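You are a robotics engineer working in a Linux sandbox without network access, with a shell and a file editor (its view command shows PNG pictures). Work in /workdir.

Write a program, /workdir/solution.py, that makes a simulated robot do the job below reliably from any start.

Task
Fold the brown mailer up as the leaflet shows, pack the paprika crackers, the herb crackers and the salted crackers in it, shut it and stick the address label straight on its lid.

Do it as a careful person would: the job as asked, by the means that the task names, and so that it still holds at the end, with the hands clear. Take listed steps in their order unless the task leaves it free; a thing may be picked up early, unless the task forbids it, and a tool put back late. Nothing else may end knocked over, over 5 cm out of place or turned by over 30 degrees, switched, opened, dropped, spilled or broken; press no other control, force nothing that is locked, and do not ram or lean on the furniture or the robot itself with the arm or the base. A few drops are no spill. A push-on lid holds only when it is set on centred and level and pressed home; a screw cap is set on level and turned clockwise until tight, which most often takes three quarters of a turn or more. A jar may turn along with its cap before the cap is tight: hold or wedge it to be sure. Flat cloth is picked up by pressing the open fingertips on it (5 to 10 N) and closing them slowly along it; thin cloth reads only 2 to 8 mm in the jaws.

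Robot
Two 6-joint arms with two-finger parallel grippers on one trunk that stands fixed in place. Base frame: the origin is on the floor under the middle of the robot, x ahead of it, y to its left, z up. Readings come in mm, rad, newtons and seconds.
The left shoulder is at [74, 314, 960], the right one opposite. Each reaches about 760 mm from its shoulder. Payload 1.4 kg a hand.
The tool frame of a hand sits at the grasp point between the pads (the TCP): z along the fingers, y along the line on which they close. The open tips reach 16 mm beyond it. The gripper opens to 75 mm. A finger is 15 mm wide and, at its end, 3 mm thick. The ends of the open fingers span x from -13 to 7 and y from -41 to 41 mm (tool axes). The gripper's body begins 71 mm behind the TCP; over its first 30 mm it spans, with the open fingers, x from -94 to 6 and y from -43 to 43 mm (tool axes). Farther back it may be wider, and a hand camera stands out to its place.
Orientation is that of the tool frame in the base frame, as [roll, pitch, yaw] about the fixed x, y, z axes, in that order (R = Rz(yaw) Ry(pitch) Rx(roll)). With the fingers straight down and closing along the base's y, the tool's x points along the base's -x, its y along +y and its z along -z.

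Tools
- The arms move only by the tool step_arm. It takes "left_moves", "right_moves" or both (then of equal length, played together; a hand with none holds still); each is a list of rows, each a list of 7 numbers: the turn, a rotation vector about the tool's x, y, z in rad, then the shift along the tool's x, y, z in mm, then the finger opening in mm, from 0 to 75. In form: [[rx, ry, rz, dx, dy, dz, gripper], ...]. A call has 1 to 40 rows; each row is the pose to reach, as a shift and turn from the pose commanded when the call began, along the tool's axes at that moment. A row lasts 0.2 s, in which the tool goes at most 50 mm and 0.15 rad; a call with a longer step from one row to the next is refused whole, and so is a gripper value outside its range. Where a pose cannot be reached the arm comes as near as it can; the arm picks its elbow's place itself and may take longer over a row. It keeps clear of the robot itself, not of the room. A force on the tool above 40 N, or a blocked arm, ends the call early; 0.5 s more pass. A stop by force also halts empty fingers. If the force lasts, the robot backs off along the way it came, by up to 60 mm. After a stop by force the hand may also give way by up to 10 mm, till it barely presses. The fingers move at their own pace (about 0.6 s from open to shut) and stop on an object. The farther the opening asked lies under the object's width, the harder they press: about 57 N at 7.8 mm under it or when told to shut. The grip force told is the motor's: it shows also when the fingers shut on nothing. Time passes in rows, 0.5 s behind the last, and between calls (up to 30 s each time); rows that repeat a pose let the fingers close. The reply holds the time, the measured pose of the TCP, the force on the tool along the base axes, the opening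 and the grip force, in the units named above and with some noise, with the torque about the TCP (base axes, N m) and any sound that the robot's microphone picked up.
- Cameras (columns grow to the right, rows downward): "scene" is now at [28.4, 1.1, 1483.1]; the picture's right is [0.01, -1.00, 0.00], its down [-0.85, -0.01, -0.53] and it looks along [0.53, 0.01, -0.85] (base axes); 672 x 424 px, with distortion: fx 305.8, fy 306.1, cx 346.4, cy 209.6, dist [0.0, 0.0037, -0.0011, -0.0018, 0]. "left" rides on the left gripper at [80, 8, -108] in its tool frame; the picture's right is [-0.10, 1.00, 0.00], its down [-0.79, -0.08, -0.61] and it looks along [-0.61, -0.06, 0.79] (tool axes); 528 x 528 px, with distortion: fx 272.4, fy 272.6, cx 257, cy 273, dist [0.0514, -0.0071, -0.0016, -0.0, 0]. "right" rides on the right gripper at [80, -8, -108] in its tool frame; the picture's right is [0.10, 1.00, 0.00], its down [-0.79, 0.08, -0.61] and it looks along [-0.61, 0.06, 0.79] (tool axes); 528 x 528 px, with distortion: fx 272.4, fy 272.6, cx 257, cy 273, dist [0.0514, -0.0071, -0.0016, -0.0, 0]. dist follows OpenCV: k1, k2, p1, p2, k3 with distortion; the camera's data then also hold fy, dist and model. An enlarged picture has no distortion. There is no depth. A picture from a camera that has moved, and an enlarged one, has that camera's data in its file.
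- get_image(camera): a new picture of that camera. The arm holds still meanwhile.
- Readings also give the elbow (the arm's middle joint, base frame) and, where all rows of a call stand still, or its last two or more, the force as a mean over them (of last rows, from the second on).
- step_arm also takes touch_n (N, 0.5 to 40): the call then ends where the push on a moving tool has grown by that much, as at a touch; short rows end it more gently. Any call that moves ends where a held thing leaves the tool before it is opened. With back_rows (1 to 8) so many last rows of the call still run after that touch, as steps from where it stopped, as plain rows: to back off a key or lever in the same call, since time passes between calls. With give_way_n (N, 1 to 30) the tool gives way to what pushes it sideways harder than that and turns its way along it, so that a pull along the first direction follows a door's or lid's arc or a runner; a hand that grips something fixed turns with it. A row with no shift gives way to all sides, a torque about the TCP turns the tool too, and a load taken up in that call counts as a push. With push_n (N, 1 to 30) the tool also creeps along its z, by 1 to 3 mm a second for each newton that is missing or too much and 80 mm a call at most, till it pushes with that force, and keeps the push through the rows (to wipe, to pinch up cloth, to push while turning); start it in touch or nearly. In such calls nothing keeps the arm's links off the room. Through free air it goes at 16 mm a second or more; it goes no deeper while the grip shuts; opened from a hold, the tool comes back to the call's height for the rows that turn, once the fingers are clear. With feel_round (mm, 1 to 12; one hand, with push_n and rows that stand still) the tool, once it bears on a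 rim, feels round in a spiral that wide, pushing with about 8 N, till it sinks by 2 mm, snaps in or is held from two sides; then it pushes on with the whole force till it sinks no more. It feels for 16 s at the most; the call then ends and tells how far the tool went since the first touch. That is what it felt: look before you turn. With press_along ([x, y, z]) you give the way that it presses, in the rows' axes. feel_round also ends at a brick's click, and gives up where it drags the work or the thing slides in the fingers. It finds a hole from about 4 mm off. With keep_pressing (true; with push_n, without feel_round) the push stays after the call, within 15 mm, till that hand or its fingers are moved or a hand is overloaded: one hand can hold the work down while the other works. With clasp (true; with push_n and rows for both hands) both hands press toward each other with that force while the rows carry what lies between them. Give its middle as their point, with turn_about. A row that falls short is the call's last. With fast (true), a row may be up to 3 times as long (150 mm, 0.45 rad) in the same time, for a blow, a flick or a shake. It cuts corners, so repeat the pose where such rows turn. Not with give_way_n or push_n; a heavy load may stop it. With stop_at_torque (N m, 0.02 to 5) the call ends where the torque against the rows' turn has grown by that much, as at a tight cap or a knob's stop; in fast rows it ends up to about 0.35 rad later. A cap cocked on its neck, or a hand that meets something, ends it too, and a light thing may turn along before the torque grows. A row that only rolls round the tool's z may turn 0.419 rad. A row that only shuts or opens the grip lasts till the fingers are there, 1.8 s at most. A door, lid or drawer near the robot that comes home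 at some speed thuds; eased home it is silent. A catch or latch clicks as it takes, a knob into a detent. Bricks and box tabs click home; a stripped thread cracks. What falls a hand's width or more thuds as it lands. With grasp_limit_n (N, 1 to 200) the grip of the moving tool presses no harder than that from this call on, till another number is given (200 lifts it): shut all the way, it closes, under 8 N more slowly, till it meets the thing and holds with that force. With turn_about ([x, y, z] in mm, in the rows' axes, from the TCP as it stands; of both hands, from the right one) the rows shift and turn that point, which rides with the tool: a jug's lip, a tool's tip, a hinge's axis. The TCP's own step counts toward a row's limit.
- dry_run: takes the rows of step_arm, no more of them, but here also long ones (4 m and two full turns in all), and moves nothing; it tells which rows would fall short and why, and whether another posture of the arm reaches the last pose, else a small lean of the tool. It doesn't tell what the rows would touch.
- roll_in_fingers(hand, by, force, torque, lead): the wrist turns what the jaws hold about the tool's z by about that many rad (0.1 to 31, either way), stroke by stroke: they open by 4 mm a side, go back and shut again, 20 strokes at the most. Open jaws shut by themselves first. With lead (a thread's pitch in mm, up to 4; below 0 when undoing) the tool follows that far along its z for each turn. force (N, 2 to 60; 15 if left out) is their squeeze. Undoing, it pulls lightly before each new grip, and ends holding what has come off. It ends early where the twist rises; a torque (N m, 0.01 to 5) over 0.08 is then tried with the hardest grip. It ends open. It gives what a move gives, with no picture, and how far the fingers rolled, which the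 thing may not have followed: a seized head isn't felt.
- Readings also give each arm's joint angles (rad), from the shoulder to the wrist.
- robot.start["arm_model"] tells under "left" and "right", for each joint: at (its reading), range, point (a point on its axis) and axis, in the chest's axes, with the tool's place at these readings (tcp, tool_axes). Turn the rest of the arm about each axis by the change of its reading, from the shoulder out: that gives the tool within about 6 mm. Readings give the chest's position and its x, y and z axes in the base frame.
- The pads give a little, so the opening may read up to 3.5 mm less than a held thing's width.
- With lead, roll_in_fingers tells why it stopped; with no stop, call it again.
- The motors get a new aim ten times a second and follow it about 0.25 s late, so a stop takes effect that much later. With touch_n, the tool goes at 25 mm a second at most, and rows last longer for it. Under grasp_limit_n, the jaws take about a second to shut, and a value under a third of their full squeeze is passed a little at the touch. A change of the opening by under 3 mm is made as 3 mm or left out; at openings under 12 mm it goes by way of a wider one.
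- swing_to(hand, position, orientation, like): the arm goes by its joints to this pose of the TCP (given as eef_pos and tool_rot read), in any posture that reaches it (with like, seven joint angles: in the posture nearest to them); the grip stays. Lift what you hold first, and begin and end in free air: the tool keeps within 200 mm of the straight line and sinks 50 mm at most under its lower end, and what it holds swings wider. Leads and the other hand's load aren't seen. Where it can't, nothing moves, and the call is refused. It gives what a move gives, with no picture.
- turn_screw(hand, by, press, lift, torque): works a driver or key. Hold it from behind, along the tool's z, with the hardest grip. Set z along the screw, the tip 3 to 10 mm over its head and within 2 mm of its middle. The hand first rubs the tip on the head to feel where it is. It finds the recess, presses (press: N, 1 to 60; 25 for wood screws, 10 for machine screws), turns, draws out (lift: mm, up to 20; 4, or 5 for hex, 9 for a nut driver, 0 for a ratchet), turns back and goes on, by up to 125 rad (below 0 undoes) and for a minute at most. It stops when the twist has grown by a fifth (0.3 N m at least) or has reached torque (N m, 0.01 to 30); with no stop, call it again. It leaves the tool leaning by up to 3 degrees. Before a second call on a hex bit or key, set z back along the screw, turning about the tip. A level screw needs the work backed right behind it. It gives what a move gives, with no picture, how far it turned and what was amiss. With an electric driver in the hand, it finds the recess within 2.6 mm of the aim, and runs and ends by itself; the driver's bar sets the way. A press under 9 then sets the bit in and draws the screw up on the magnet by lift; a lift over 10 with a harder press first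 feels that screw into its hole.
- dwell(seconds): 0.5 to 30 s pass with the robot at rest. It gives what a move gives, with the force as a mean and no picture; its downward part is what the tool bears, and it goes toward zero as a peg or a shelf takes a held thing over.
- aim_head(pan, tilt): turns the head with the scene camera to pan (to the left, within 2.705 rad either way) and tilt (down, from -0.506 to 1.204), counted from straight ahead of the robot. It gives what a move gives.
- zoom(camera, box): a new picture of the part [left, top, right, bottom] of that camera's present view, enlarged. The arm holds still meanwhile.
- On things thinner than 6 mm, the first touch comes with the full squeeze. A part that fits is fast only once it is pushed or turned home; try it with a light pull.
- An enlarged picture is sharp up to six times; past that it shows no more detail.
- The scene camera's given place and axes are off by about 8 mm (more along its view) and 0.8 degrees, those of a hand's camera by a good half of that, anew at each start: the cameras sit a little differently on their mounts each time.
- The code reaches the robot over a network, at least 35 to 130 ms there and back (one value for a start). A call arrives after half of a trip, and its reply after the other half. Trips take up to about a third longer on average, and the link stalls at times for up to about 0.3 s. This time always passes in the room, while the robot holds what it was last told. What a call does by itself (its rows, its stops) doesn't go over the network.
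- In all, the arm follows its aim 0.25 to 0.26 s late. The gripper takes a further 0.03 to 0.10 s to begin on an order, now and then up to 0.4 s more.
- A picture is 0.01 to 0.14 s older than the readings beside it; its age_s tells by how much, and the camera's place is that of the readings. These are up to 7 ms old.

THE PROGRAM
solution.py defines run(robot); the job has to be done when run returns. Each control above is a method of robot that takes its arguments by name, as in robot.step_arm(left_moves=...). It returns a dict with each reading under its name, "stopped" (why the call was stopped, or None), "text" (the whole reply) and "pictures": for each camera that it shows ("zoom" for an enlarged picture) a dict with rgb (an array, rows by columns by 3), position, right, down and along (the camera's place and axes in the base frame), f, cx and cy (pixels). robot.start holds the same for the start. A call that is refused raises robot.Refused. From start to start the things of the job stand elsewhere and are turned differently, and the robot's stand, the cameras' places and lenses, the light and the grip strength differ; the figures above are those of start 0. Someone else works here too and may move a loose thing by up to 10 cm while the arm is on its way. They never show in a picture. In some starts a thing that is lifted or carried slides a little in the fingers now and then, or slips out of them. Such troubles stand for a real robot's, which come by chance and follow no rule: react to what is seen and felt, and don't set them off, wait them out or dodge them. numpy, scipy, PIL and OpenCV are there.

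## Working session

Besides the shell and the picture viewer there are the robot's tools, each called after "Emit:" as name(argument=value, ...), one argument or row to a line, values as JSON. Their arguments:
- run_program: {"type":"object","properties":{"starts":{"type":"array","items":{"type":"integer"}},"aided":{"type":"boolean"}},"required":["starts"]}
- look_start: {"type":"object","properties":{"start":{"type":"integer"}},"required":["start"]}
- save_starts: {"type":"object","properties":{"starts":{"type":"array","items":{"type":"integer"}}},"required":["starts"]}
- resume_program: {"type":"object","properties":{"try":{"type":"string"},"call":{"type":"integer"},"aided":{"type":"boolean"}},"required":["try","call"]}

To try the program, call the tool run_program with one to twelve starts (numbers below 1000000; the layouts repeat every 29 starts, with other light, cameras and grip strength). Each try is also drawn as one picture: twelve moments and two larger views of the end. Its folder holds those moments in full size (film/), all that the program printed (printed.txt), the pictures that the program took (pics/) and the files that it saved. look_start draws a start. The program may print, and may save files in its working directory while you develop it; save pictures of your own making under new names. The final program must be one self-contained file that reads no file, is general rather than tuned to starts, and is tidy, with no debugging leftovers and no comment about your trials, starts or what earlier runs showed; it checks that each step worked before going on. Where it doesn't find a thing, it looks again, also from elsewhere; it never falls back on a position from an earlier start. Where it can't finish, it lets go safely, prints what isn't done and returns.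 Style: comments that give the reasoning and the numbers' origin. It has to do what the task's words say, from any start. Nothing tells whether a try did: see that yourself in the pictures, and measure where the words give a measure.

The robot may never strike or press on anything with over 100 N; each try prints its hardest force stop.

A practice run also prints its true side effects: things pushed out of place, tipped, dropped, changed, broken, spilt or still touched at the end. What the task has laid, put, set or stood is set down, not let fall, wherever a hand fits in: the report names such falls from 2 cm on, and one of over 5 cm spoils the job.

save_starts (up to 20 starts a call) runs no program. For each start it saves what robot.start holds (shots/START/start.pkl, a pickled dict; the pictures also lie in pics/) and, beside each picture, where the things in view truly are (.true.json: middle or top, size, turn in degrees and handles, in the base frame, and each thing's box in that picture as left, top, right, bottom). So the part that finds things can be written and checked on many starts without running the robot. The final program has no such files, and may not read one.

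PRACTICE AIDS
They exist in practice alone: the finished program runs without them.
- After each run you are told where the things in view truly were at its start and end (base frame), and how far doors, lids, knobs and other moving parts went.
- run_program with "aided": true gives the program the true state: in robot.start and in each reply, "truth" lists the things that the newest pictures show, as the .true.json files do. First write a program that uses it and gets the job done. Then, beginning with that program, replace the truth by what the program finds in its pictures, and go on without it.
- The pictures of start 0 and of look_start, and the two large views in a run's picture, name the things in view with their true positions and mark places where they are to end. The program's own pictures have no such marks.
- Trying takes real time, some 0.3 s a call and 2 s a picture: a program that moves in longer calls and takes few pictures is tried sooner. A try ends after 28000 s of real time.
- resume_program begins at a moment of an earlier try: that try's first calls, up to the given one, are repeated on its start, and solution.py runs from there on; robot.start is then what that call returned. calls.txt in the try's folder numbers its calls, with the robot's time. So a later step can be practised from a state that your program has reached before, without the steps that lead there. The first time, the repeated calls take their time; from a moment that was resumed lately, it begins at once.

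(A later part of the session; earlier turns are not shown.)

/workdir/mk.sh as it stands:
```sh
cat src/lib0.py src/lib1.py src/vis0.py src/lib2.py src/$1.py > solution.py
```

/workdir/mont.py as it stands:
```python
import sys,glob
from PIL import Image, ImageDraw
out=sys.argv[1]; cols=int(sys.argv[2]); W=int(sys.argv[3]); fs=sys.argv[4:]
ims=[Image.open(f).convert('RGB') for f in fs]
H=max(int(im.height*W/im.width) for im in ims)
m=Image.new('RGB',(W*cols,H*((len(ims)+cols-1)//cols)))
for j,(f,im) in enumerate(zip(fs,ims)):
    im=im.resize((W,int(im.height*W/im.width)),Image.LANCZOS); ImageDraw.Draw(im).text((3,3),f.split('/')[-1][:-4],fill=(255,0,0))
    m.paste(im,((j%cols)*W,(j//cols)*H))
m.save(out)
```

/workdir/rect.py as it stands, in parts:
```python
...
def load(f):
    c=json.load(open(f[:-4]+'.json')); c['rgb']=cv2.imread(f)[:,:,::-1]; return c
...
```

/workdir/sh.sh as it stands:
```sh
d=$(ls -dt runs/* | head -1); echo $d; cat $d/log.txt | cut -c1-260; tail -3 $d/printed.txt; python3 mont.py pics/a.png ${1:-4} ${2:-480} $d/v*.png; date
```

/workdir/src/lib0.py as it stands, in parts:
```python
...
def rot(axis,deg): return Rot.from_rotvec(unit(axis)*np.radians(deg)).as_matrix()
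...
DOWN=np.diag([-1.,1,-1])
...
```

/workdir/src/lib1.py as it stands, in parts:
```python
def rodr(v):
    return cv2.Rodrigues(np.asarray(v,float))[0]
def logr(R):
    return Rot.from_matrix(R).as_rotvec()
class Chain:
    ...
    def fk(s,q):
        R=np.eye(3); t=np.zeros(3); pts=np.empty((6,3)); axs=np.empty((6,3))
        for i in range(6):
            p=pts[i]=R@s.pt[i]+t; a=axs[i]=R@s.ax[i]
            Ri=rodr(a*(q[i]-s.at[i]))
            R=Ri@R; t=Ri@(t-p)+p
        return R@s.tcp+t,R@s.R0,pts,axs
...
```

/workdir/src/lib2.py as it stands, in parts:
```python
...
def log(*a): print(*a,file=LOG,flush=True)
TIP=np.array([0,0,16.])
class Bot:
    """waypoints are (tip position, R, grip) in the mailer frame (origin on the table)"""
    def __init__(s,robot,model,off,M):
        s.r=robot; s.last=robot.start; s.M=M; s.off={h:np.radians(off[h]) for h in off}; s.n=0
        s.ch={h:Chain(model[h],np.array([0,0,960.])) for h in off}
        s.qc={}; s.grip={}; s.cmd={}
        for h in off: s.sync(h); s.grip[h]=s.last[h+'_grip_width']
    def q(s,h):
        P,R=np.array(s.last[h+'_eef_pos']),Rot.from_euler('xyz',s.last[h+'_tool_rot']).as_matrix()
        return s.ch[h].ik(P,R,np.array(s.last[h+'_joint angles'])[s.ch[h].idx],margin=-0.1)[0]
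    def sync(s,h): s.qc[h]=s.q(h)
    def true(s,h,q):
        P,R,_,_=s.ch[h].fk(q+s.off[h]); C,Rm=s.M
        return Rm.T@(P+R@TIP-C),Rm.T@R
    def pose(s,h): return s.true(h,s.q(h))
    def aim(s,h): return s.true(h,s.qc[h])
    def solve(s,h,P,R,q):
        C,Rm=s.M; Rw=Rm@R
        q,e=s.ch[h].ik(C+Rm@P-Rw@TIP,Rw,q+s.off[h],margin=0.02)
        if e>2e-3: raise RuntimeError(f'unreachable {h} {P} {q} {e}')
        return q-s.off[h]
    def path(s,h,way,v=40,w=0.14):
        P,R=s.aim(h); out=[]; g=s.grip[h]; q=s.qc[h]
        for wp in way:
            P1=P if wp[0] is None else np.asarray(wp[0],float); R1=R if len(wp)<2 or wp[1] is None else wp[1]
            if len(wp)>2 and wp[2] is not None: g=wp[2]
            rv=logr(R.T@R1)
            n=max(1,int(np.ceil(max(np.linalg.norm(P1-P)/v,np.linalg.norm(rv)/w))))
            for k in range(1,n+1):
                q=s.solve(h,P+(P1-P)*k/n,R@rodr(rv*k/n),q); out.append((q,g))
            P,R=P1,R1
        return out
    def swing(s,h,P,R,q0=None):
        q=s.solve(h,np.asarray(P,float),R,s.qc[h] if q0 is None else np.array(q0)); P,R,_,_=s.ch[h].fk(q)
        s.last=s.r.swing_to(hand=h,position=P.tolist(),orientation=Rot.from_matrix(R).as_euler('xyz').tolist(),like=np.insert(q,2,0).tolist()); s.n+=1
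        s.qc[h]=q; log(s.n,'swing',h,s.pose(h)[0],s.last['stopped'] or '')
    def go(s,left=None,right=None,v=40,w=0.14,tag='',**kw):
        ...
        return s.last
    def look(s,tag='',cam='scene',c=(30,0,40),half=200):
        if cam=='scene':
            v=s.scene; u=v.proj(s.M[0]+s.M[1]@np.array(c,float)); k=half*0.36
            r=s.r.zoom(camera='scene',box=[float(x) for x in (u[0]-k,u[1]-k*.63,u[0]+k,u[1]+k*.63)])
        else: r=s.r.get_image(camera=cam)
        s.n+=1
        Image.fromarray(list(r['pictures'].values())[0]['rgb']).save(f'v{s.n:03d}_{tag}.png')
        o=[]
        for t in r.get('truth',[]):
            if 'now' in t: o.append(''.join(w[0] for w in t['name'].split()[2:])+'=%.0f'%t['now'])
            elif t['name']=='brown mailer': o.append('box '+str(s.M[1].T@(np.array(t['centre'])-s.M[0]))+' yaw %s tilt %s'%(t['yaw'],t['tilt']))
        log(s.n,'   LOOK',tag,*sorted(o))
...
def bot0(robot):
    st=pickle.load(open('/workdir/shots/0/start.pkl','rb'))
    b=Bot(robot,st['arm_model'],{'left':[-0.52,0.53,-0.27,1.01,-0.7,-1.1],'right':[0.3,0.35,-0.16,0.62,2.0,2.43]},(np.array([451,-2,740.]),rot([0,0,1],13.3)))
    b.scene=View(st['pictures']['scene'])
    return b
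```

Emit:
run_program(
  starts=[0],
  aided=true,
)

```text
start 0: the program crashed; ended at 23 s after 21 calls; force stops 0; side effects: mailer is still touched; picture: runs/006_start0/film.png
truly, at the start (base frame, mm): brown mailer middle [451.0, -2.0, 741.0], turned -77.0 degrees; paprika crackers middle [433.0, 319.0, 753.0], turned -85.0 degrees; brown mailer inside top [455.0, -1.0, 743.0], turned -77.0 degrees; herb crackers middle [508.0, 321.0, 753.0], turned -92.0 degrees; salted crackers middle [582.0, 324.0, 753.0], turned -86.0 degrees; address label middle [492.0, -350.0, 815.0], turned -90.0 degrees; brown mailer front wall middle [368.0, -22.0, 741.0], turned to 0.0 degrees (shut 90.0, open 0.0); brown mailer right front ear middle [397.0, -138.0, 741.0], turned to -0.0 degrees (shut 90.0, open 0.0); brown mailer left front ear middle [341.0, 95.0, 741.0], turned to -0.0 degrees (shut 90.0, open 0.0); brown mailer right outer wall middle [480.0, -126.0, 741.0], turned to -0.0 degrees (shut 90.0, open 0.0); brown mailer right wall top middle [488.0, -157.0, 741.0], turned to 0.0 degrees (shut 90.0, open 0.0); brown mailer right inner wall middle [495.0, -188.0, 741.0], turned to 0.0 degrees (shut 90.0, open 0.0); brown mailer left outer wall middle [421.0, 122.0, 741.0], turned to -0.0 degrees (shut 90.0, open 0.0); brown mailer left wall top middle [414.0, 154.0, 741.0], turned to 0.0 degrees (shut 90.0, open 0.0); order tray middle [508.0, 321.0, 746.0], turned -88.0 degrees; brown mailer back wall middle [534.0, 18.0, 741.0], turned to -0.0 degrees (shut 90.0, open 0.0)
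truly, at the end (base frame, mm): brown mailer middle [453.0, -4.0, 741.0], turned -76.0 degrees; paprika crackers middle [433.0, 319.0, 753.0], turned -85.0 degrees; brown mailer inside top [457.0, -3.0, 743.0], turned -76.0 degrees; herb crackers middle [508.0, 321.0, 753.0], turned -92.0 degrees; address label middle [492.0, -350.0, 815.0], turned -90.0 degrees; brown mailer left outer wall middle [423.0, 120.0, 741.0], turned to 0.0 degrees (shut 90.0, open 0.0); brown mailer back wall middle [537.0, 16.0, 741.0], turned to 0.0 degrees (shut 90.0, open 0.0); brown mailer front wall middle [370.0, -24.0, 742.0], turned to 0.1 degrees (shut 90.0, open 0.0); brown mailer right wall top middle [491.0, -159.0, 742.0], turned to 0.0 degrees (shut 90.0, open 0.0); brown mailer left back ear middle [507.0, 132.0, 742.0], turned to 0.0 degrees (shut 90.0, open 0.0); brown mailer right inner wall middle [498.0, -190.0, 742.0], turned to 0.0 degrees (shut 90.0, open 0.0); brown mailer right outer wall middle [483.0, -128.0, 741.0], turned to 0.0 degrees (shut 90.0, open 0.0); brown mailer left front ear middle [343.0, 93.0, 742.0], turned to 0.0 degrees (shut 90.0, open 0.0); brown mailer left wall top middle [416.0, 151.0, 742.0], turned to -0.0 degrees (shut 90.0, open 0.0); brown mailer right front ear middle [400.0, -140.0, 742.0], turned to -0.0 degrees (shut 90.0, open 0.0); brown mailer right back ear middle [563.0, -101.0, 742.0], turned to 0.0 degrees (shut 90.0, open 0.0)
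truly, parts that move: brown mailer front wall turns from 90 (shut) to 0 (open) degrees: 0 at the start, 0 to 0.1 on the way, 0.1 at the end; brown mailer right front ear turns from 90 (shut) to 0 (open) degrees: -0 at the start, -0 to -0 on the way, -0 at the end; brown mailer left front ear turns from 90 (shut) to 0 (open) degrees: -0 at the start, -0 to -0 on the way, 0 at the end; brown mailer right outer wall turns from 90 (shut) to 0 (open) degrees: -0 at the start, -0 to 0.1 on the way, 0 at the end; brown mailer right wall top turns from 90 (shut) to 0 (open) degrees: 0 at the start, 0 to 0 on the way, 0 at the end; brown mailer right inner wall turns from 90 (shut) to 0 (open) degrees: 0 at the start, 0 to 0 on the way, 0 at the end; brown mailer left outer wall turns from 90 (shut) to 0 (open) degrees: -0 at the start, -0 to -0 on the way, 0 at the end; brown mailer left wall top turns from 90 (shut) to 0 (open) degrees: 0 at the start, 0 to 0 on the way, -0 at the end
Traceback (most recent call last):
  File "solution.py", line 208, in run
    b.go(right=[([0,-240,110],RR,0)],v=20)
    ~~~~^^^^^^^^^^^^^^^^^^^^^^^^^^^^^^^^^^
  File "solution.py", line 152, in go
    ps={h:s.path(h,wy,v,w) for h,wy in (('left',left),('right',right)) if wy}
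          ~~~~~~^^^^^^^^^^
  File "solution.py", line 144, in path
    q=s.solve(h,P+(P1-P)*k/n,R@rodr(rv*k/n),q); out.append((q,g))
  File "solution.py", line 134, in solve
    if e>2e-3: raise RuntimeError(f'unreachable {h} {P} {q} {e}')
               ^^^^^^^^^^^^^^^^^^^^^^^^^^^^^^^^^^^^^^^^^^^^^^^^^^
RuntimeError: unreachable right [   0. -240.  110.] [-0.   1.2  0.5  1.5  1.1 -0.3] 0.05090588330280043
```

```bash
cd /workdir; bash sh.sh
```

```text
runs/006_start0
1 swing left [ 0.1 39.5 94.3] 
2 swing right [   0.5 -238.9   79.8] 
3  t=4.5 l at [ 0.1 39.4 20.7] err [ 0.1 -0.6  5.7] F [-0.6 -0.5  0.9] g 0.0
3  t=4.5 r at [   2.  -236.8   16.2] err [ 2.  -1.8  4.2] F [-1.2  0.2  0.8] g 0.0
4  t=6.8 l at [ 1.2 37.6  4.3] err [ 1.2 -2.4 19.3] F [ 0.7 -1.2  0.9] g 0.0 stopped in row 8 (left hand): the force on the tool changed by as much as was asked; the commanded pose now lies on the row's line, as far along as the tool got
5  t=8.1 l at [ 0.2 35.3  2.4] err [-1.  -2.3 -1.9] F [-0.9  3.   4.6] g 0.0
6  t=9.8 r at [   5.5 -238.2   12.3] err [ 5.5 -3.2 27.3] F [-0.3  1.1  0. ] g 0.0 stopped in row 5 (right hand): the force on the tool changed by as much as was asked; the commanded pose now lies on the row's line, as far along as the tool got
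7    LOOK down box [ 0.7 -1.2  1. ] yaw -76.0 tilt 0 bw=0 fw=0 lbe=0 lfe=0 low=0 lwt=-0 riw=-0 row=0 rwt=-0
8  t=11.6 r at [   5.6 -232.2   11.4] err [ 5.6 -8.2  1. ] F [ 0.4 -1.1  2.4] g 0.0
9  t=12.8 r at [   1.1 -218.2    8.9] err [ 1.1 -2.2 -1.4] F [ 0.7 -1.1 -0.2] g 0.0
10  t=13.8 r at [  -1.4 -214.3    5.7] err [-1.4 -4.3 -4.7] F [ 0.7 -0.7  0.3] g 0.0
11    LOOK push box [ 1.5 -2.4  1. ] yaw -76.0 tilt 0 bw=0 fw=0 lbe=0 lfe=0 low=0 lwt=-0 rfe=-0 riw=0 row=0 rwt=0
12  t=15.2 r at [  -3.9 -212.2   11.9] err [ -3.9  -2.6 -10.2] F [ 0.8 -0.6 -0.1] g 0.0
13    LOOK arc5 box [ 1.5 -2.4  1. ] yaw -76.0 tilt 0 bw=0 fw=0 lbe=0 lfe=0 low=0 lwt=-0 rfe=-0 riw=0 row=0 rwt=0
14  t=16.5 r at [  -5.3 -211.3   21.4] err [ -5.2  -3.  -10.4] F [ 2.4 -0.4 -1. ] g 0.0
15    LOOK arc10 box [ 1.5 -2.4  1. ] yaw -76.0 tilt 0 bw=0 fw=0 lbe=0 lfe=0 low=0 lwt=-0 rfe=-0 riw=0 row=0 rwt=0
16  t=18.1 r at [  -4.7 -206.    40.3] err [ -4.7  -2.8 -10.4] F [-0.3 -0.3 -0.2] g 0.0
17    LOOK arc20 box [ 1.5 -2.4  1. ] yaw -76.0 tilt 0 bw=0 fw=0 lbe=0 lfe=0 low=0 lwt=-0 rfe=-0 riw=0 row=0 rwt=0
18  t=20.5 r at [  -2.9 -185.8   74.8] err [-2.8 -2.  -9.6] F [ 0.5 -0.2 -0.2] g 0.0
19    LOOK arc40 box [ 1.5 -2.4  1. ] yaw -76.0 tilt 0 bw=0 fw=0 lbe=0 lfe=0 low=0 lwt=-0 rfe=-0 riw=0 row=0 rwt=0
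20  t=22.8 r at [  -3.1 -156.1   98.7] err [ -3.   -2.1 -10.6] F [-0.3  0.2  0.2] g 0.0
21    LOOK arc60 box [ 1.5 -2.4  1. ] yaw -76.0 tilt 0 bw=0 fw=0 lbe=0 lfe=0 low=0 lwt=-0 rfe=-0 riw=0 row=0 rwt=0
    if e>2e-3: raise RuntimeError(f'unreachable {h} {P} {q} {e}')
               ^^^^^^^^^^^^^^^^^^^^^^^^^^^^^^^^^^^^^^^^^^^^^^^^^^
RuntimeError: unreachable right [   0. -240.  110.] [-0.   1.2  0.5  1.5  1.1 -0.3] 0.05090588330280043
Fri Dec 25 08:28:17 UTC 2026
```

```bash
cd /workdir; cat > src/e4.py <<'E'
def run(robot):
    z={h:np.zeros(6) for h in ('left','right')}
    b=Bot(robot,robot.start['arm_model'],z,(np.array([430,0,740.]),np.eye(3)))
    rng=np.random.default_rng(1); rec=[]
    RL=rot([1,0,0],-20)@rot([0,1,0],-10)@DOWN; RR=rot([1,0,0],20)@rot([0,1,0],-10)@DOWN
    b.swing('left',[0,150,100],RL); b.swing('right',[0,-150,100],RR)
    for k in range(70):
        sc=[1,0.3,0.1,0.03][rng.integers(4)]
        w={}
        for h,sg,R0 in (('left',1,RL),('right',-1,RR)):
            P,R=b.aim(h)
            P1=np.array([rng.uniform(-90,50),sg*rng.uniform(90,190),rng.uniform(45,110)]); R1=rodr(rng.uniform(-1,1,3)*[0.2,0.15,0.4])@R0
            w[h]=[(P+(P1-P)*sc,R@rodr(logr(R.T@R1)*sc),0)]
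        v=[40,15][k%2]
        try: r=b.go(**w,v=v)
        except RuntimeError: continue
        rec.append({h:(b.qc[h],b.q(h),r[h+'_ft_force'],r[h+'_moment'],v,r['time']) for h in w})
    pickle.dump((robot.start['arm_model'],rec),open('rec.pkl','wb'))
E
bash mk.sh e4
```

```text
(no output)
```

Emit:
run_program(
  starts=[0,3],
)

```text
start 0: the program ran to its end; ended at 76 s after 72 calls; force stops 0; side effects: none; picture: runs/007_start0/film.png
truly, at the start (base frame, mm): brown mailer middle [451.0, -2.0, 741.0], turned -77.0 degrees; paprika crackers middle [433.0, 319.0, 753.0], turned -85.0 degrees; brown mailer inside top [455.0, -1.0, 743.0], turned -77.0 degrees; herb crackers middle [508.0, 321.0, 753.0], turned -92.0 degrees; salted crackers middle [582.0, 324.0, 753.0], turned -86.0 degrees; address label middle [492.0, -350.0, 815.0], turned -90.0 degrees; brown mailer front wall middle [368.0, -22.0, 741.0], turned to 0.0 degrees (shut 90.0, open 0.0); brown mailer right front ear middle [397.0, -138.0, 741.0], turned to -0.0 degrees (shut 90.0, open 0.0); brown mailer left front ear middle [341.0, 95.0, 741.0], turned to -0.0 degrees (shut 90.0, open 0.0); brown mailer right outer wall middle [480.0, -126.0, 741.0], turned to -0.0 degrees (shut 90.0, open 0.0); brown mailer right wall top middle [488.0, -157.0, 741.0], turned to 0.0 degrees (shut 90.0, open 0.0); brown mailer right inner wall middle [495.0, -188.0, 741.0], turned to 0.0 degrees (shut 90.0, open 0.0); brown mailer left outer wall middle [421.0, 122.0, 741.0], turned to -0.0 degrees (shut 90.0, open 0.0); brown mailer left wall top middle [414.0, 154.0, 741.0], turned to 0.0 degrees (shut 90.0, open 0.0); order tray middle [508.0, 321.0, 746.0], turned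 -88.0 degrees; brown mailer back wall middle [534.0, 18.0, 741.0], turned to -0.0 degrees (shut 90.0, open 0.0)
truly, at the end (base frame, mm): brown mailer middle [451.0, -2.0, 741.0], turned -77.0 degrees; paprika crackers middle [433.0, 319.0, 753.0], turned -85.0 degrees; brown mailer inside top [455.0, -1.0, 743.0], turned -77.0 degrees; herb crackers middle [508.0, 321.0, 753.0], turned -92.0 degrees; salted crackers middle [582.0, 324.0, 753.0], turned -86.0 degrees; address label middle [492.0, -350.0, 815.0], turned -90.0 degrees; brown mailer left front ear middle [341.0, 95.0, 741.0], turned to -0.0 degrees (shut 90.0, open 0.0); brown mailer left wall top middle [414.0, 154.0, 741.0], turned to 0.0 degrees (shut 90.0, open 0.0); brown mailer left outer wall middle [421.0, 122.0, 741.0], turned to -0.0 degrees (shut 90.0, open 0.0); brown mailer left inner wall middle [406.0, 185.0, 741.0], turned to 0.0 degrees (shut 90.0, open 0.0); brown mailer right front ear middle [397.0, -138.0, 741.0], turned to -0.0 degrees (shut 90.0, open 0.0); brown mailer right wall top middle [488.0, -157.0, 741.0], turned to 0.0 degrees (shut 90.0, open 0.0); brown mailer right outer wall middle [480.0, -126.0, 741.0], turned to -0.0 degrees (shut 90.0, open 0.0); brown mailer left back ear middle [505.0, 134.0, 741.0], turned to 0.0 degrees (shut 90.0, open 0.0); brown mailer right inner wall middle [495.0, -188.0, 741.0], turned to 0.0 degrees (shut 90.0, open 0.0); brown mailer front wall middle [368.0, -22.0, 741.0], turned to 0.0 degrees (shut 90.0, open 0.0)
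truly, parts that move: brown mailer front wall turns from 90 (shut) to 0 (open) degrees: 0 at the start, 0 to 0 on the way, 0 at the end; brown mailer right front ear turns from 90 (shut) to 0 (open) degrees: -0 at the start, -0 to -0 on the way, -0 at the end; brown mailer left front ear turns from 90 (shut) to 0 (open) degrees: -0 at the start, -0 to -0 on the way, -0 at the end; brown mailer right outer wall turns from 90 (shut) to 0 (open) degrees: -0 at the start, -0 to -0 on the way, -0 at the end; brown mailer right wall top turns from 90 (shut) to 0 (open) degrees: 0 at the start, 0 to 0 on the way, 0 at the end; brown mailer right inner wall turns from 90 (shut) to 0 (open) degrees: 0 at the start, 0 to 0 on the way, 0 at the end; brown mailer left outer wall turns from 90 (shut) to 0 (open) degrees: -0 at the start, -0 to -0 on the way, -0 at the end; brown mailer left wall top turns from 90 (shut) to 0 (open) degrees: 0 at the start, 0 to 0 on the way, 0 at the end

start 3: the program ran to its end; ended at 78 s after 72 calls; force stops 0; side effects: none; picture: runs/007_start3/film.png
truly, at the start (base frame, mm): brown mailer middle [434.0, -57.0, 741.0], turned -86.0 degrees; paprika crackers middle [390.0, 270.0, 753.0], turned -87.0 degrees; brown mailer inside top [438.0, -57.0, 743.0], turned -86.0 degrees; herb crackers middle [465.0, 270.0, 753.0], turned -94.0 degrees; salted crackers middle [540.0, 270.0, 753.0], turned -88.0 degrees; address label middle [426.0, -414.0, 815.0], turned -91.0 degrees; brown mailer left inner wall middle [421.0, 134.0, 741.0], turned to 0.0 degrees (shut 90.0, open 0.0); brown mailer left wall top middle [423.0, 102.0, 741.0], turned to 0.0 degrees (shut 90.0, open 0.0); brown mailer left front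 ear middle [342.0, 57.0, 741.0], turned to -0.0 degrees (shut 90.0, open 0.0); order tray middle [465.0, 270.0, 746.0], turned -90.0 degrees; brown mailer left outer wall middle [425.0, 70.0, 741.0], turned to -0.0 degrees (shut 90.0, open 0.0); brown mailer front wall middle [349.0, -63.0, 741.0], turned to 0.0 degrees (shut 90.0, open 0.0); brown mailer left back ear middle [510.0, 68.0, 741.0], turned to 0.0 degrees (shut 90.0, open 0.0); brown mailer right front ear middle [358.0, -183.0, 741.0], turned to -0.0 degrees (shut 90.0, open 0.0); brown mailer right outer wall middle [442.0, -185.0, 741.0], turned to -0.0 degrees (shut 90.0, open 0.0); brown mailer right wall top middle [444.0, -217.0, 741.0], turned to 0.0 degrees (shut 90.0, open 0.0)
truly, at the end (base frame, mm): brown mailer middle [434.0, -57.0, 741.0], turned -86.0 degrees; paprika crackers middle [390.0, 270.0, 753.0], turned -87.0 degrees; brown mailer inside top [438.0, -57.0, 743.0], turned -86.0 degrees; herb crackers middle [465.0, 270.0, 753.0], turned -94.0 degrees; salted crackers middle [540.0, 270.0, 753.0], turned -88.0 degrees; address label middle [426.0, -414.0, 815.0], turned -91.0 degrees; brown mailer left inner wall middle [421.0, 134.0, 741.0], turned to 0.0 degrees (shut 90.0, open 0.0); brown mailer left wall top middle [423.0, 102.0, 741.0], turned to 0.0 degrees (shut 90.0, open 0.0); brown mailer left front ear middle [342.0, 57.0, 741.0], turned to -0.0 degrees (shut 90.0, open 0.0); brown mailer left outer wall middle [425.0, 70.0, 741.0], turned to -0.0 degrees (shut 90.0, open 0.0); brown mailer right front ear middle [358.0, -183.0, 741.0], turned to -0.0 degrees (shut 90.0, open 0.0); brown mailer right outer wall middle [442.0, -185.0, 741.0], turned to -0.0 degrees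 (shut 90.0, open 0.0); brown mailer right wall top middle [444.0, -217.0, 741.0], turned to 0.0 degrees (shut 90.0, open 0.0); brown mailer front wall middle [349.0, -63.0, 741.0], turned to 0.0 degrees (shut 90.0, open 0.0); brown mailer right inner wall middle [446.0, -249.0, 741.0], turned to 0.0 degrees (shut 90.0, open 0.0); brown mailer left back ear middle [510.0, 68.0, 741.0], turned to 0.0 degrees (shut 90.0, open 0.0)
truly, parts that move: brown mailer left inner wall turns from 90 (shut) to 0 (open) degrees: 0 at the start, 0 to 0 on the way, 0 at the end; brown mailer left wall top turns from 90 (shut) to 0 (open) degrees: 0 at the start, 0 to 0 on the way, 0 at the end; brown mailer left front ear turns from 90 (shut) to 0 (open) degrees: -0 at the start, -0 to -0 on the way, -0 at the end; brown mailer left outer wall turns from 90 (shut) to 0 (open) degrees: -0 at the start, -0 to -0 on the way, -0 at the end; brown mailer front wall turns from 90 (shut) to 0 (open) degrees: 0 at the start, 0 to 0 on the way, 0 at the end; brown mailer left back ear turns from 90 (shut) to 0 (open) degrees: 0 at the start, 0 to 0 on the way, 0 at the end; brown mailer right front ear turns from 90 (shut) to 0 (open) degrees: -0 at the start, -0 to -0 on the way, -0 at the end; brown mailer right outer wall turns from 90 (shut) to 0 (open) degrees: -0 at the start, -0 to -0 on the way, -0 at the end
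```

```bash
cd /workdir; cat > id1.py <<'E'
exec(open('src/lib0.py').read()+open('src/lib1.py').read())
import glob,sys
from PIL import Image, ImageDraw
np.set_printoptions(precision=2)
im=Image.new('RGB',(1800,1200),'white'); dr=ImageDraw.Draw(im); row=0
for run in sorted(glob.glob('runs/007*')):
    model,rec=pickle.load(open(run+'/rec.pkl','rb'))
    for h in ('left','right'):
        ch=Chain(model[h],np.array([0,0,960.]))
        qc=np.array([r[h][0] for r in rec]); q=np.array([r[h][1] for r in rec]); e=np.degrees(qc-q)
        tau=[]
        for r in rec:
            P,R,pts,axs=ch.fk(r[h][1]); tau.append(np.cross(axs,P-pts)@r[h][2]/1000+axs@r[h][3])
        tau=np.array(tau)
        print(run,h,'kp',np.array([-np.polyfit(np.radians(e[:,j]),tau[:,j],1)[0] for j in range(6)]),'cor',np.array([np.corrcoef(e[:,j],tau[:,j])[0,1] for j in range(6)]))
        dq=np.degrees(np.diff(q,axis=0)); e=e[1:]
        print('  up',np.array([e[dq[:,j]>0.3,j].mean() for j in range(6)]),np.array([e[dq[:,j]>0.3,j].std() for j in range(6)]))
        print('  dn',np.array([e[dq[:,j]<-0.3,j].mean() for j in range(6)]),np.array([e[dq[:,j]<-0.3,j].std() for j in range(6)]))
        for j in range(6):
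            ox,oy=j*300+150,row*300+150; dr.line([ox-140,oy,ox+140,oy],'gray'); dr.line([ox,oy-140,ox,oy+140],'gray'); dr.line([ox-5,oy-100,ox+5,oy-100],'gray')
            for a,b,r in zip(dq[:,j],e[:,j],rec[1:]):
                x=ox+np.arcsinh(a*3)*30; y=oy-b*100; dr.ellipse([x-2,y-2,x+2,y+2],'red' if r[h][4]>20 else 'blue')
        row+=1
im.save('pics/a.png')
E
python3 id1.py
```

```text
runs/007_start0 left kp [  1.02  -5.2   30.66 -14.88  -0.02   1.45] cor [-0.02  0.27 -0.63  0.34  0.   -0.23]
  up [0.08 0.7  0.29 0.31 0.36 0.27] [0.13 0.2  0.36 0.27 0.15 0.19]
  dn [-0.19 -0.69 -0.55 -0.14 -0.42 -0.36] [0.14 0.31 0.27 0.37 0.17 0.13]
runs/007_start0 right kp [ 10.45  -7.7   32.42 -15.54   2.13   2.6 ] cor [-0.16  0.33 -0.63  0.34 -0.14 -0.42]
  up [0.17 0.65 0.35 0.33 0.31 0.31] [0.11 0.18 0.33 0.31 0.16 0.18]
  dn [-0.14 -0.68 -0.61 -0.2  -0.4  -0.33] [0.12 0.23 0.31 0.32 0.15 0.17]
runs/007_start3 left kp [ -5.08  -2.49  32.75 -19.12   2.38   2.05] cor [ 0.07  0.12 -0.64  0.4  -0.13 -0.26]
  up [0.13 0.65 0.36 0.33 0.26 0.18] [0.09 0.24 0.29 0.26 0.15 0.15]
  dn [-0.17 -0.74 -0.58 -0.15 -0.35 -0.25] [0.11 0.34 0.31 0.31 0.14 0.14]
runs/007_start3 right kp [ 19.81  -0.19  28.8  -22.09  -2.87   4.06] cor [-0.37  0.01 -0.59  0.41  0.17 -0.59]
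  up [0.2  0.72 0.33 0.18 0.32 0.28] [0.14 0.2  0.26 0.25 0.11 0.17]
  dn [-0.18 -0.72 -0.49 -0.19 -0.37 -0.23] [0.12 0.19 0.29 0.25 0.15 0.17]
```

View /workdir/pics/a.png

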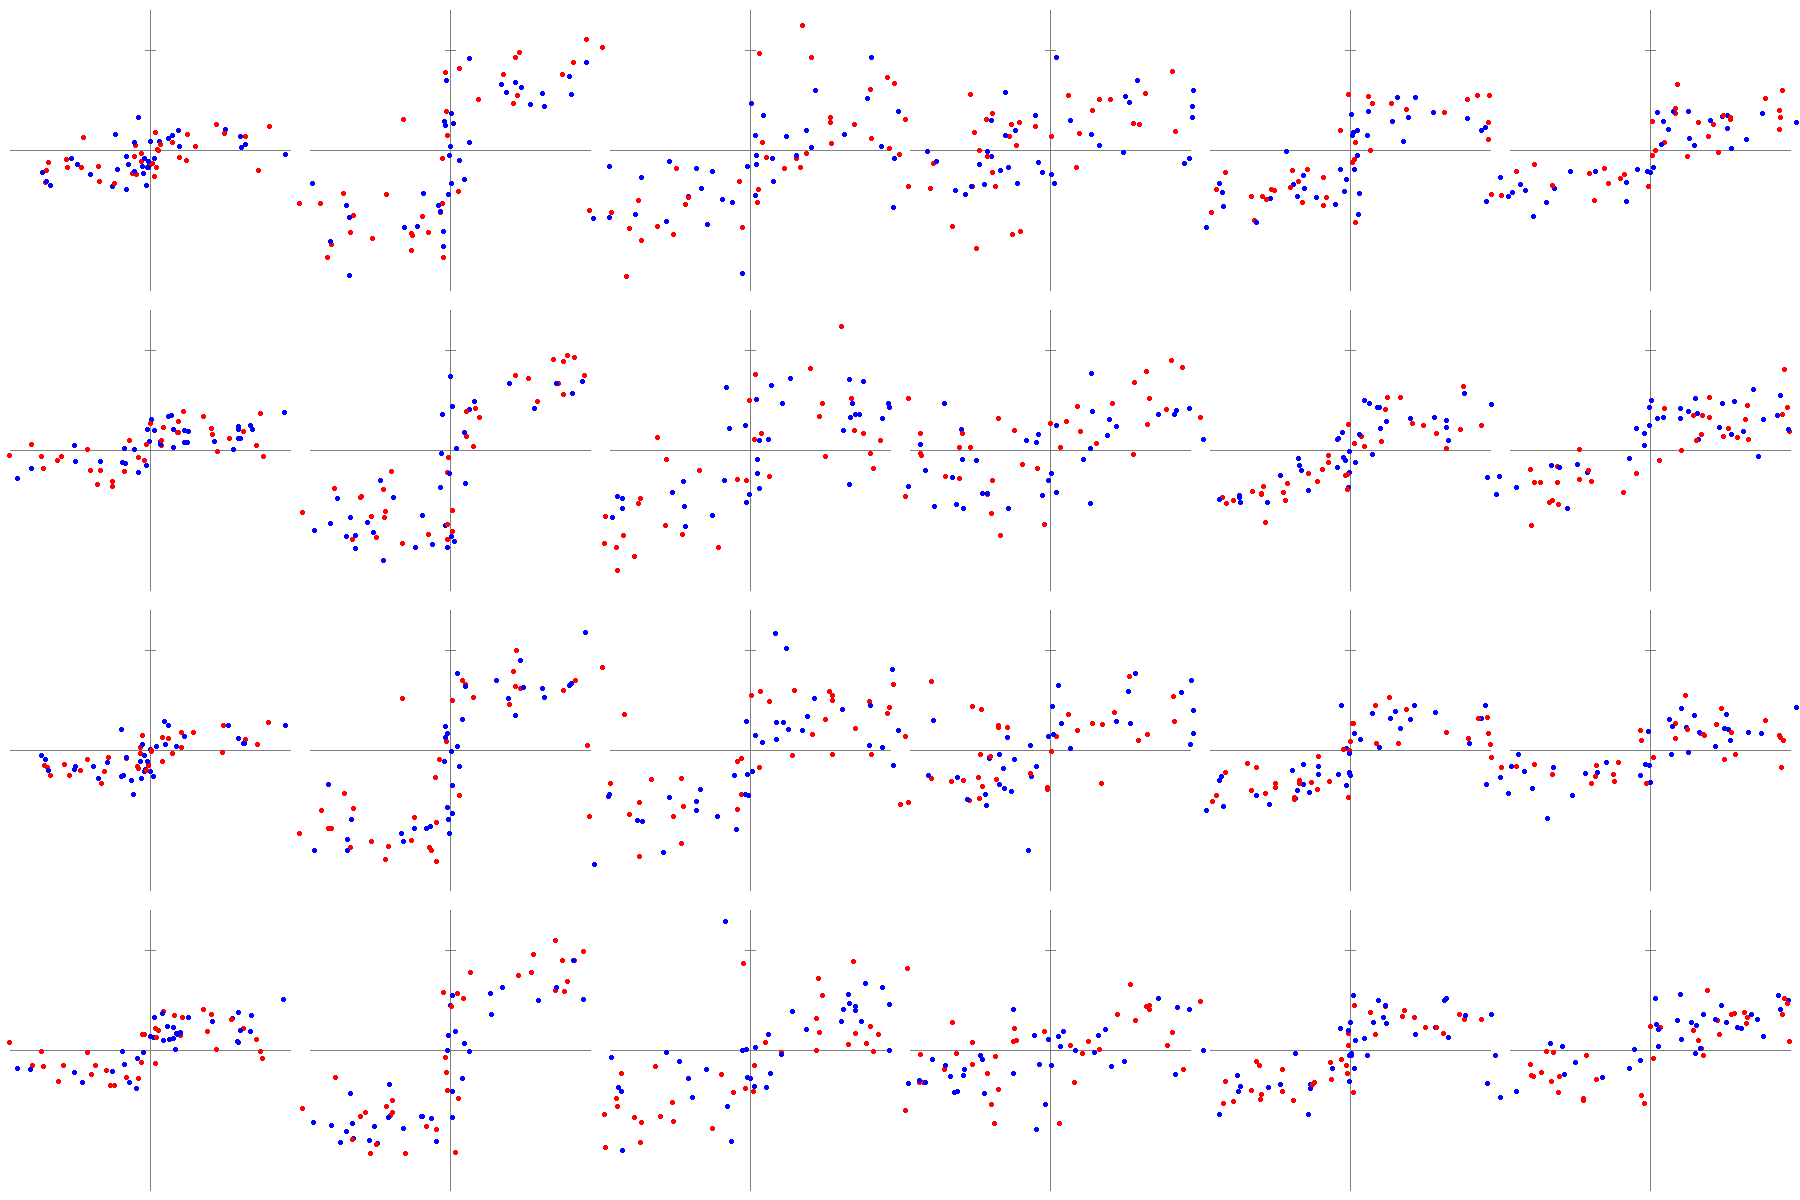

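```bash
cd /workdir; cat > id2.py <<'E'
exec(open('src/lib0.py').read()+open('src/lib1.py').read())
import glob,sys
from scipy.optimize import least_squares
np.set_printoptions(precision=2)
for run in sorted(glob.glob('runs/007*')):
    model,rec=pickle.load(open(run+'/rec.pkl','rb'))
    for h in ('left','right'):
        ch=Chain(model[h],np.array([0,0,960.]))
        qc=np.array([r[h][0] for r in rec]); q=np.array([r[h][1] for r in rec])
        Js=[]
        for x in q:
            P,R,pts,axs=ch.fk(x); Js.append(np.vstack([np.cross(axs,P+16*R[:,2]-pts).T,axs.T*100]))
        Js=np.array(Js)[1:]
        def res(p):
            d=np.radians(p[:6]); b=np.radians(p[6:12])
            pred=np.clip(q[:-1],qc[1:]-d+b,qc[1:]+d+b)
            return np.einsum('nij,nj->ni',Js,pred-q[1:])
        r=least_squares(lambda p:res(p).ravel(),np.r_[[0.16,0.7,0.45,0.25,0.35,0.28],np.zeros(6)])
        print(h,r.x,'\n   raw',res(np.zeros(12)).std(0),'after',res(r.x).std(0))
        e=res(r.x); big=np.linalg.norm(np.einsum('nij,nj->ni',Js,np.diff(qc,axis=0))[:,:3],axis=1)
        print('   small',e[big<5].std(0),'mid',e[(big>5)&(big<25)].std(0),'large',e[big>25].std(0))
E
python3 id2.py
```

```text
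left [ 0.16  0.7   0.37  0.19  0.43  0.33  0.03  0.07  0.08 -0.04  0.03  0.03] 
   raw [1.64 1.45 3.1  0.65 0.89 0.64] after [1.2  0.68 1.22 0.25 0.47 0.25]
   small [1.05 0.59 1.13 0.24 0.3  0.24] mid [1.34 0.57 0.93 0.23 0.45 0.23] large [1.12 0.79 1.38 0.25 0.54 0.28]
right [ 0.15  0.69  0.46  0.26  0.3   0.29 -0.07  0.19 -0.06  0.1  -0.09 -0.08] 
   raw [1.53 1.34 2.82 0.53 0.82 0.57] after [0.99 0.78 0.85 0.28 0.38 0.26]
   small [0.92 0.63 0.67 0.19 0.36 0.2 ] mid [1.11 0.87 0.78 0.22 0.38 0.24] large [0.83 0.7  0.93 0.33 0.3  0.29]
left [ 0.16  0.7   0.42  0.29  0.32  0.21  0.07  0.12  0.02 -0.02  0.11  0.04] 
   raw [1.7  1.37 3.   0.54 0.84 0.53] after [1.09 0.72 1.09 0.24 0.43 0.25]
   small [1.05 0.57 1.09 0.2  0.33 0.23] mid [0.92 0.67 0.69 0.25 0.38 0.24] large [1.2  0.84 1.27 0.27 0.51 0.25]
right [ 0.2   0.77  0.46  0.23  0.31  0.25 -0.    0.07 -0.08  0.22  0.03 -0.07] 
   raw [1.69 1.54 3.14 0.52 0.84 0.57] after [1.   0.85 0.97 0.22 0.34 0.27]
   small [1.06 0.83 0.72 0.2  0.31 0.28] mid [0.92 0.7  0.95 0.22 0.33 0.27] large [1.02 0.97 1.12 0.22 0.36 0.25]
```

```bash
cd /workdir; python3 - <<'E'
s=open('src/lib2.py').read()
a=s.index("    def sync(s,h)"); b=s.index("    def true(")
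s=s[:a]+"    def sync(s,h): s.qc[h]=s.q(h); s.qd[h]=s.qc[h].copy(); s.sg[h]=np.zeros(6); s.F[h]=np.zeros(3)\n"+s[b:]
s=s.replace("s.qc={}; s.grip={}","s.qc={}; s.qd={}; s.sg={}; s.F={}; s.grip={}")
s=s.replace("def aim(s,h): return s.true(h,s.qc[h])","def aim(s,h): return s.true(h,s.qd[h])")
a=s.index("    def path(s"); b=s.index("    def look(")
s=s[:a]+'''    def path(s,h,way,v,w):
        P,R=s.aim(h); out=[]; g=s.grip[h]; q=s.qd[h]; sg=s.sg[h]; F=s.F[h]
        for wp in way:
            wp=list(wp)+[None]*4
            P1=P if wp[0] is None else np.asarray(wp[0],float); R1=R if wp[1] is None else wp[1]
            if wp[2] is not None: g=wp[2]
            F1=np.zeros(3) if wp[3] is None else np.asarray(wp[3],float)
            rv=logr(R.T@R1)
            n=max(1,int(np.ceil(max(np.linalg.norm(P1-P)/v,np.linalg.norm(rv)/w,np.linalg.norm(F1-F)/5))))
            for k in range(1,n+1):
                q1=s.solve(h,P+(P1-P)*k/n,R@rodr(rv*k/n),q)
                sg=np.clip(sg+(q1-q)/np.radians(0.08),-1,1); q=q1
                Fk=F+(F1-F)*k/n
                p,r,pts,axs=s.ch[h].fk(q); tau=np.cross(axs,p+r@TIP-pts)@(s.M[1]@Fk)/1000
                out.append((q+PLAY*sg+tau/KP,g,q,sg,Fk))
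            P,R,F=P1,R1,F1
        return out
    def swing(s,h,P,R,q0=None):
        q=s.solve(h,np.asarray(P,float),R,s.qd[h] if q0 is None else np.array(q0)); P,R,_,_=s.ch[h].fk(q)
        s.last=s.r.swing_to(hand=h,position=P.tolist(),orientation=Rot.from_matrix(R).as_euler('xyz').tolist(),like=np.insert(q,2,0).tolist()); s.n+=1
        s.sync(h); s.qc[h]=q; log(s.n,'swing',h,s.pose(h)[0],s.last['stopped'] or '')
    def go(s,left=None,right=None,v=35,w=0.11,tag='',**kw):
        ps={h:s.path(h,wy,v,w) for h,wy in (('left',left),('right',right)) if wy}
        n=max(len(p) for p in ps.values())
        for h in ps: ps[h]+= [ps[h][-1]]*(n-len(ps[h]))
        for a in range(0,n,40):
            args={}
            for h,p in ps.items():
                P,R,_,_=s.ch[h].fk(s.qc[h]); rows=[]
                for q,g,*_ in p[a:a+40]:
                    p1,r1,_,_=s.ch[h].fk(q); rows.append([*map(float,logr(R.T@r1)),*map(float,R.T@(p1-P)),float(g)])
                args[h+'_moves']=rows
            s.last=s.r.step_arm(**args,**kw); s.n+=1
            for h,p in ps.items(): s.qc[h],s.grip[h],s.qd[h],s.sg[h],s.F[h]=p[a:a+40][-1]
            if s.last['stopped']:
                for h in ps: s.sync(h)
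                break
        extra=[l for l in s.last['text'].split('\\n') if not l.startswith(('left','right','time','chest','head'))]
        for h in ps:
            P,R=s.pose(h); q,r=s.true(h,ps[h][-1][2])
            log(s.n,f"{tag} t={s.last['time']:.1f} {h[0]} at",P,'err',P-q,'F',s.M[1].T@s.last[h+'_ft_force'],'g',s.last[h+'_grip_width'],*extra)
        return s.last
'''+s[b:]
s=s.replace("TIP=np.array([0,0,16.])","TIP=np.array([0,0,16.]); PLAY=np.radians([0.16,0.7,0.43,0.24,0.33,0.27]); KP=np.array([80,80,80,10,10,10.])")
open('src/lib2.py','w').write(s)
E
cat > src/e3.py <<'E'
def run(robot):
    b=bot0(robot)
    RL=rot([0,1,0],-10)@rot([1,0,0],-20)@rot([0,0,1],-45)@DOWN
    RR=rot([0,1,0],-10)@rot([1,0,0],25)@DOWN
    b.swing('left',[0,40,90],RL); b.swing('right',[0,-235,80],RR)
    b.go(left=[([0,40,15],RL,0)],right=[([0,-235,12],RR,0)])
    b.go(left=[([0,40,3],RL,0)],right=[([0,-235,1],RR,0)],v=5)
    for f in (3,6,12):
        b.go(left=[([0,40,3],RL,0,[0,0,-f])],right=[([0,-235,1],RR,0,[0,0,-f/4])])
    b.look('down',c=(0,-200,0),half=100)
    z=b.pose('right')[0][2]
    b.go(right=[([0,-222,z],RR,0,[0,0,-2])],v=4)
    b.go(right=[([0,-220,z],RR,0,[0,5,-1])],v=4)
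    b.look('push',c=(0,-200,0),half=100)
    for a in (5,10,20,40,60):
        c,s=np.cos(np.radians(a)),np.sin(np.radians(a))
        b.go(right=[([0,-98-121*c,z+121*s],RR,0,[0,5*c,-5*s*0])],v=6)
        b.look('arc%d'%a,c=(0,-120,40))
    b.go(right=[([0,-240,70],RR,0)],v=20)
    b.look('free',c=(0,-120,40))
E
bash mk.sh e3
```

```text
(no output)
```

Emit:
run_program(
  starts=[0],
  aided=true,
)

```text
start 0: the program ran to its end; ended at 22 s after 23 calls; force stops 0; side effects: mailer is still touched; picture: runs/008_start0/film.png
truly, at the start (base frame, mm): brown mailer middle [451.0, -2.0, 741.0], turned -77.0 degrees; paprika crackers middle [433.0, 319.0, 753.0], turned -85.0 degrees; brown mailer inside top [455.0, -1.0, 743.0], turned -77.0 degrees; herb crackers middle [508.0, 321.0, 753.0], turned -92.0 degrees; salted crackers middle [582.0, 324.0, 753.0], turned -86.0 degrees; address label middle [492.0, -350.0, 815.0], turned -90.0 degrees; brown mailer front wall middle [368.0, -22.0, 741.0], turned to 0.0 degrees (shut 90.0, open 0.0); brown mailer right front ear middle [397.0, -138.0, 741.0], turned to -0.0 degrees (shut 90.0, open 0.0); brown mailer left front ear middle [341.0, 95.0, 741.0], turned to -0.0 degrees (shut 90.0, open 0.0); brown mailer right outer wall middle [480.0, -126.0, 741.0], turned to -0.0 degrees (shut 90.0, open 0.0); brown mailer right wall top middle [488.0, -157.0, 741.0], turned to 0.0 degrees (shut 90.0, open 0.0); brown mailer right inner wall middle [495.0, -188.0, 741.0], turned to 0.0 degrees (shut 90.0, open 0.0); brown mailer left outer wall middle [421.0, 122.0, 741.0], turned to -0.0 degrees (shut 90.0, open 0.0); brown mailer left wall top middle [414.0, 154.0, 741.0], turned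 to 0.0 degrees (shut 90.0, open 0.0); order tray middle [508.0, 321.0, 746.0], turned -88.0 degrees; brown mailer back wall middle [534.0, 18.0, 741.0], turned to -0.0 degrees (shut 90.0, open 0.0)
truly, at the end (base frame, mm): brown mailer middle [451.0, -2.0, 741.0], turned -77.0 degrees; paprika crackers middle [433.0, 319.0, 753.0], turned -85.0 degrees; brown mailer inside top [455.0, -1.0, 743.0], turned -77.0 degrees; herb crackers middle [508.0, 321.0, 753.0], turned -92.0 degrees; salted crackers middle [582.0, 324.0, 753.0], turned -86.0 degrees; address label middle [492.0, -350.0, 815.0], turned -90.0 degrees; brown mailer left outer wall middle [421.0, 122.0, 741.0], turned to 0.0 degrees (shut 90.0, open 0.0); brown mailer front wall middle [368.0, -22.0, 741.0], turned to 0.0 degrees (shut 90.0, open 0.0); brown mailer right inner wall middle [495.0, -188.0, 742.0], turned to -0.0 degrees (shut 90.0, open 0.0); brown mailer back wall middle [534.0, 18.0, 741.0], turned to 0.0 degrees (shut 90.0, open 0.0); brown mailer left front ear middle [341.0, 95.0, 742.0], turned to 0.0 degrees (shut 90.0, open 0.0); brown mailer left wall top middle [414.0, 154.0, 742.0], turned to -0.0 degrees (shut 90.0, open 0.0); brown mailer left back ear middle [505.0, 134.0, 741.0], turned to 0.0 degrees (shut 90.0, open 0.0); brown mailer right wall top middle [488.0, -157.0, 742.0], turned to -0.0 degrees (shut 90.0, open 0.0); label feeder middle [535.0, -350.0, 777.0], turned -90.0 degrees; brown mailer right outer wall middle [480.0, -126.0, 741.0], turned to 0.0 degrees (shut 90.0, open 0.0)
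truly, parts that move: brown mailer front wall turns from 90 (shut) to 0 (open) degrees: 0 at the start, 0 to 0 on the way, 0 at the end; brown mailer right front ear turns from 90 (shut) to 0 (open) degrees: -0 at the start, -0 to -0 on the way, 0 at the end; brown mailer left front ear turns from 90 (shut) to 0 (open) degrees: -0 at the start, -0 to -0 on the way, 0 at the end; brown mailer right outer wall turns from 90 (shut) to 0 (open) degrees: -0 at the start, -0 to -0 on the way, 0 at the end; brown mailer right wall top turns from 90 (shut) to 0 (open) degrees: 0 at the start, 0 to 0 on the way, -0 at the end; brown mailer right inner wall turns from 90 (shut) to 0 (open) degrees: 0 at the start, 0 to 0 on the way, -0 at the end; brown mailer left outer wall turns from 90 (shut) to 0 (open) degrees: -0 at the start, -0 to -0 on the way, 0 at the end; brown mailer left wall top turns from 90 (shut) to 0 (open) degrees: 0 at the start, 0 to 0 on the way, -0 at the end
```

```bash
cd /workdir; bash sh.sh
```

```text
runs/008_start0
1 swing left [ 2.8 36.5 98. ] 
2 swing right [  -0.4 -239.6   80.2] 
3  t=4.1 l at [-1.1 42.1 15.1] err [-1.1  2.1  0.1] F [-1.6  0.3  1.3] g 0.0
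3  t=4.1 r at [   0.4 -236.1   13. ] err [ 0.4 -1.1  1. ] F [-0.6  0.   3.6] g 0.0
4  t=5.3 l at [-1.8 42.   4.1] err [-1.8  1.9  1.1] F [-0.  -0.2  1.7] g 0.0
4  t=5.3 r at [   0.3 -236.1   12.6] err [ 0.3 -1.1 11.5] F [-0.5 -0.8  6.7] g 0.0
5  t=6.1 l at [-2.9 41.8  3. ] err [-2.9  1.7  0. ] F [-1.9  1.9  6. ] g 0.0
5  t=6.1 r at [   0.2 -236.4   12.1] err [ 0.3 -1.4 11.1] F [-1.  -0.7  8. ] g 0.0
6  t=7.0 l at [-3.5 41.5  2.6] err [-3.5  1.5 -0.4] F [0.4 0.8 7.2] g 0.0
6  t=7.0 r at [   0.4 -236.7   12. ] err [ 0.4 -1.7 11. ] F [-0.  -1.8  8.7] g 0.0
7  t=8.0 l at [-3.3 43.2  1. ] err [-3.3  3.2 -2. ] F [-0.5  0.9 12.8] g 0.0
7  t=8.0 r at [   0.3 -237.1   11.2] err [ 0.3 -2.1 10.2] F [-0.6  0.1 11.2] g 0.0
8    LOOK down box [0. 0. 1.] yaw -77.0 tilt 0 bw=0 fw=0 lbe=0 lfe=0 low=0 lwt=-0 riw=-0 row=0 rwt=-0
9  t=10.0 r at [   2.3 -226.8   11.6] err [ 2.3 -4.8  0.4] F [ 1.7 -0.9  2.8] g 0.0
10  t=11.0 r at [  -5.4 -194.7   14.8] err [-5.4 25.3  3.6] F [-1.7  0.   0.4] g 0.0
11    LOOK push box [0. 0. 1.] yaw -77.0 tilt 0 bw=0 fw=0 lbe=0 lfe=0 low=0 lwt=-0 rfe=0 riw=-0 row=0 rwt=-0
12  t=12.3 r at [  -7.7 -191.8   22.5] err [-7.7 26.7  0.7] F [ 1.  -0.1 -0.4] g 0.0
13    LOOK arc5 box [0. 0. 1.] yaw -77.0 tilt 0 bw=0 fw=0 lbe=0 lfe=0 low=0 lwt=-0 rfe=0 riw=-0 row=0 rwt=-0
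14  t=13.6 r at [  -6.8 -190.9   34.3] err [-6.8 26.3  2. ] F [0.6 0.2 0.2] g 0.0
15    LOOK arc10 box [0. 0. 1.] yaw -77.0 tilt 0 bw=0 fw=0 lbe=0 lfe=0 low=0 lwt=-0 rfe=0 riw=-0 row=0 rwt=-0
16  t=15.3 r at [  -6.5 -187.9   54.9] err [-6.5 23.8  2.3] F [-1.4  0.3 -0.3] g 0.0
17    LOOK arc20 box [0. 0. 1.] yaw -77.0 tilt 0 bw=0 fw=0 lbe=0 lfe=0 low=0 lwt=-0 rfe=0 riw=-0 row=0 rwt=-0
18  t=17.8 r at [  -4.9 -169.3   92. ] err [-4.9 21.3  3.1] F [0.2 0.5 0.6] g 0.0
19    LOOK arc40 box [0. 0. 1.] yaw -77.0 tilt 0 bw=0 fw=0 lbe=0 lfe=0 low=0 lwt=-0 rfe=0 riw=-0 row=0 rwt=-0
20  t=20.3 r at [  -3.  -144.8  116.6] err [-2.9 13.7  0.6] F [ 0.7  0.3 -0.1] g 0.0
21    LOOK arc60 box [0. 0. 1.] yaw -77.0 tilt 0 bw=0 fw=0 lbe=0 lfe=0 liw=-0 low=0 lwt=-0 riw=-0 row=0 rwt=-0
22  t=22.3 r at [   2.1 -238.3   70.9] err [2.1 1.7 0.9] F [ 1.3 -0.3 -0.3] g 0.0
23    LOOK free box [0. 0. 1.] yaw -77.0 tilt 0 bw=0 fw=0 lbe=0 lfe=0 low=0 lwt=-0 riw=-0 row=0 rwt=-0
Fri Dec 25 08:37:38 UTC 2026
```

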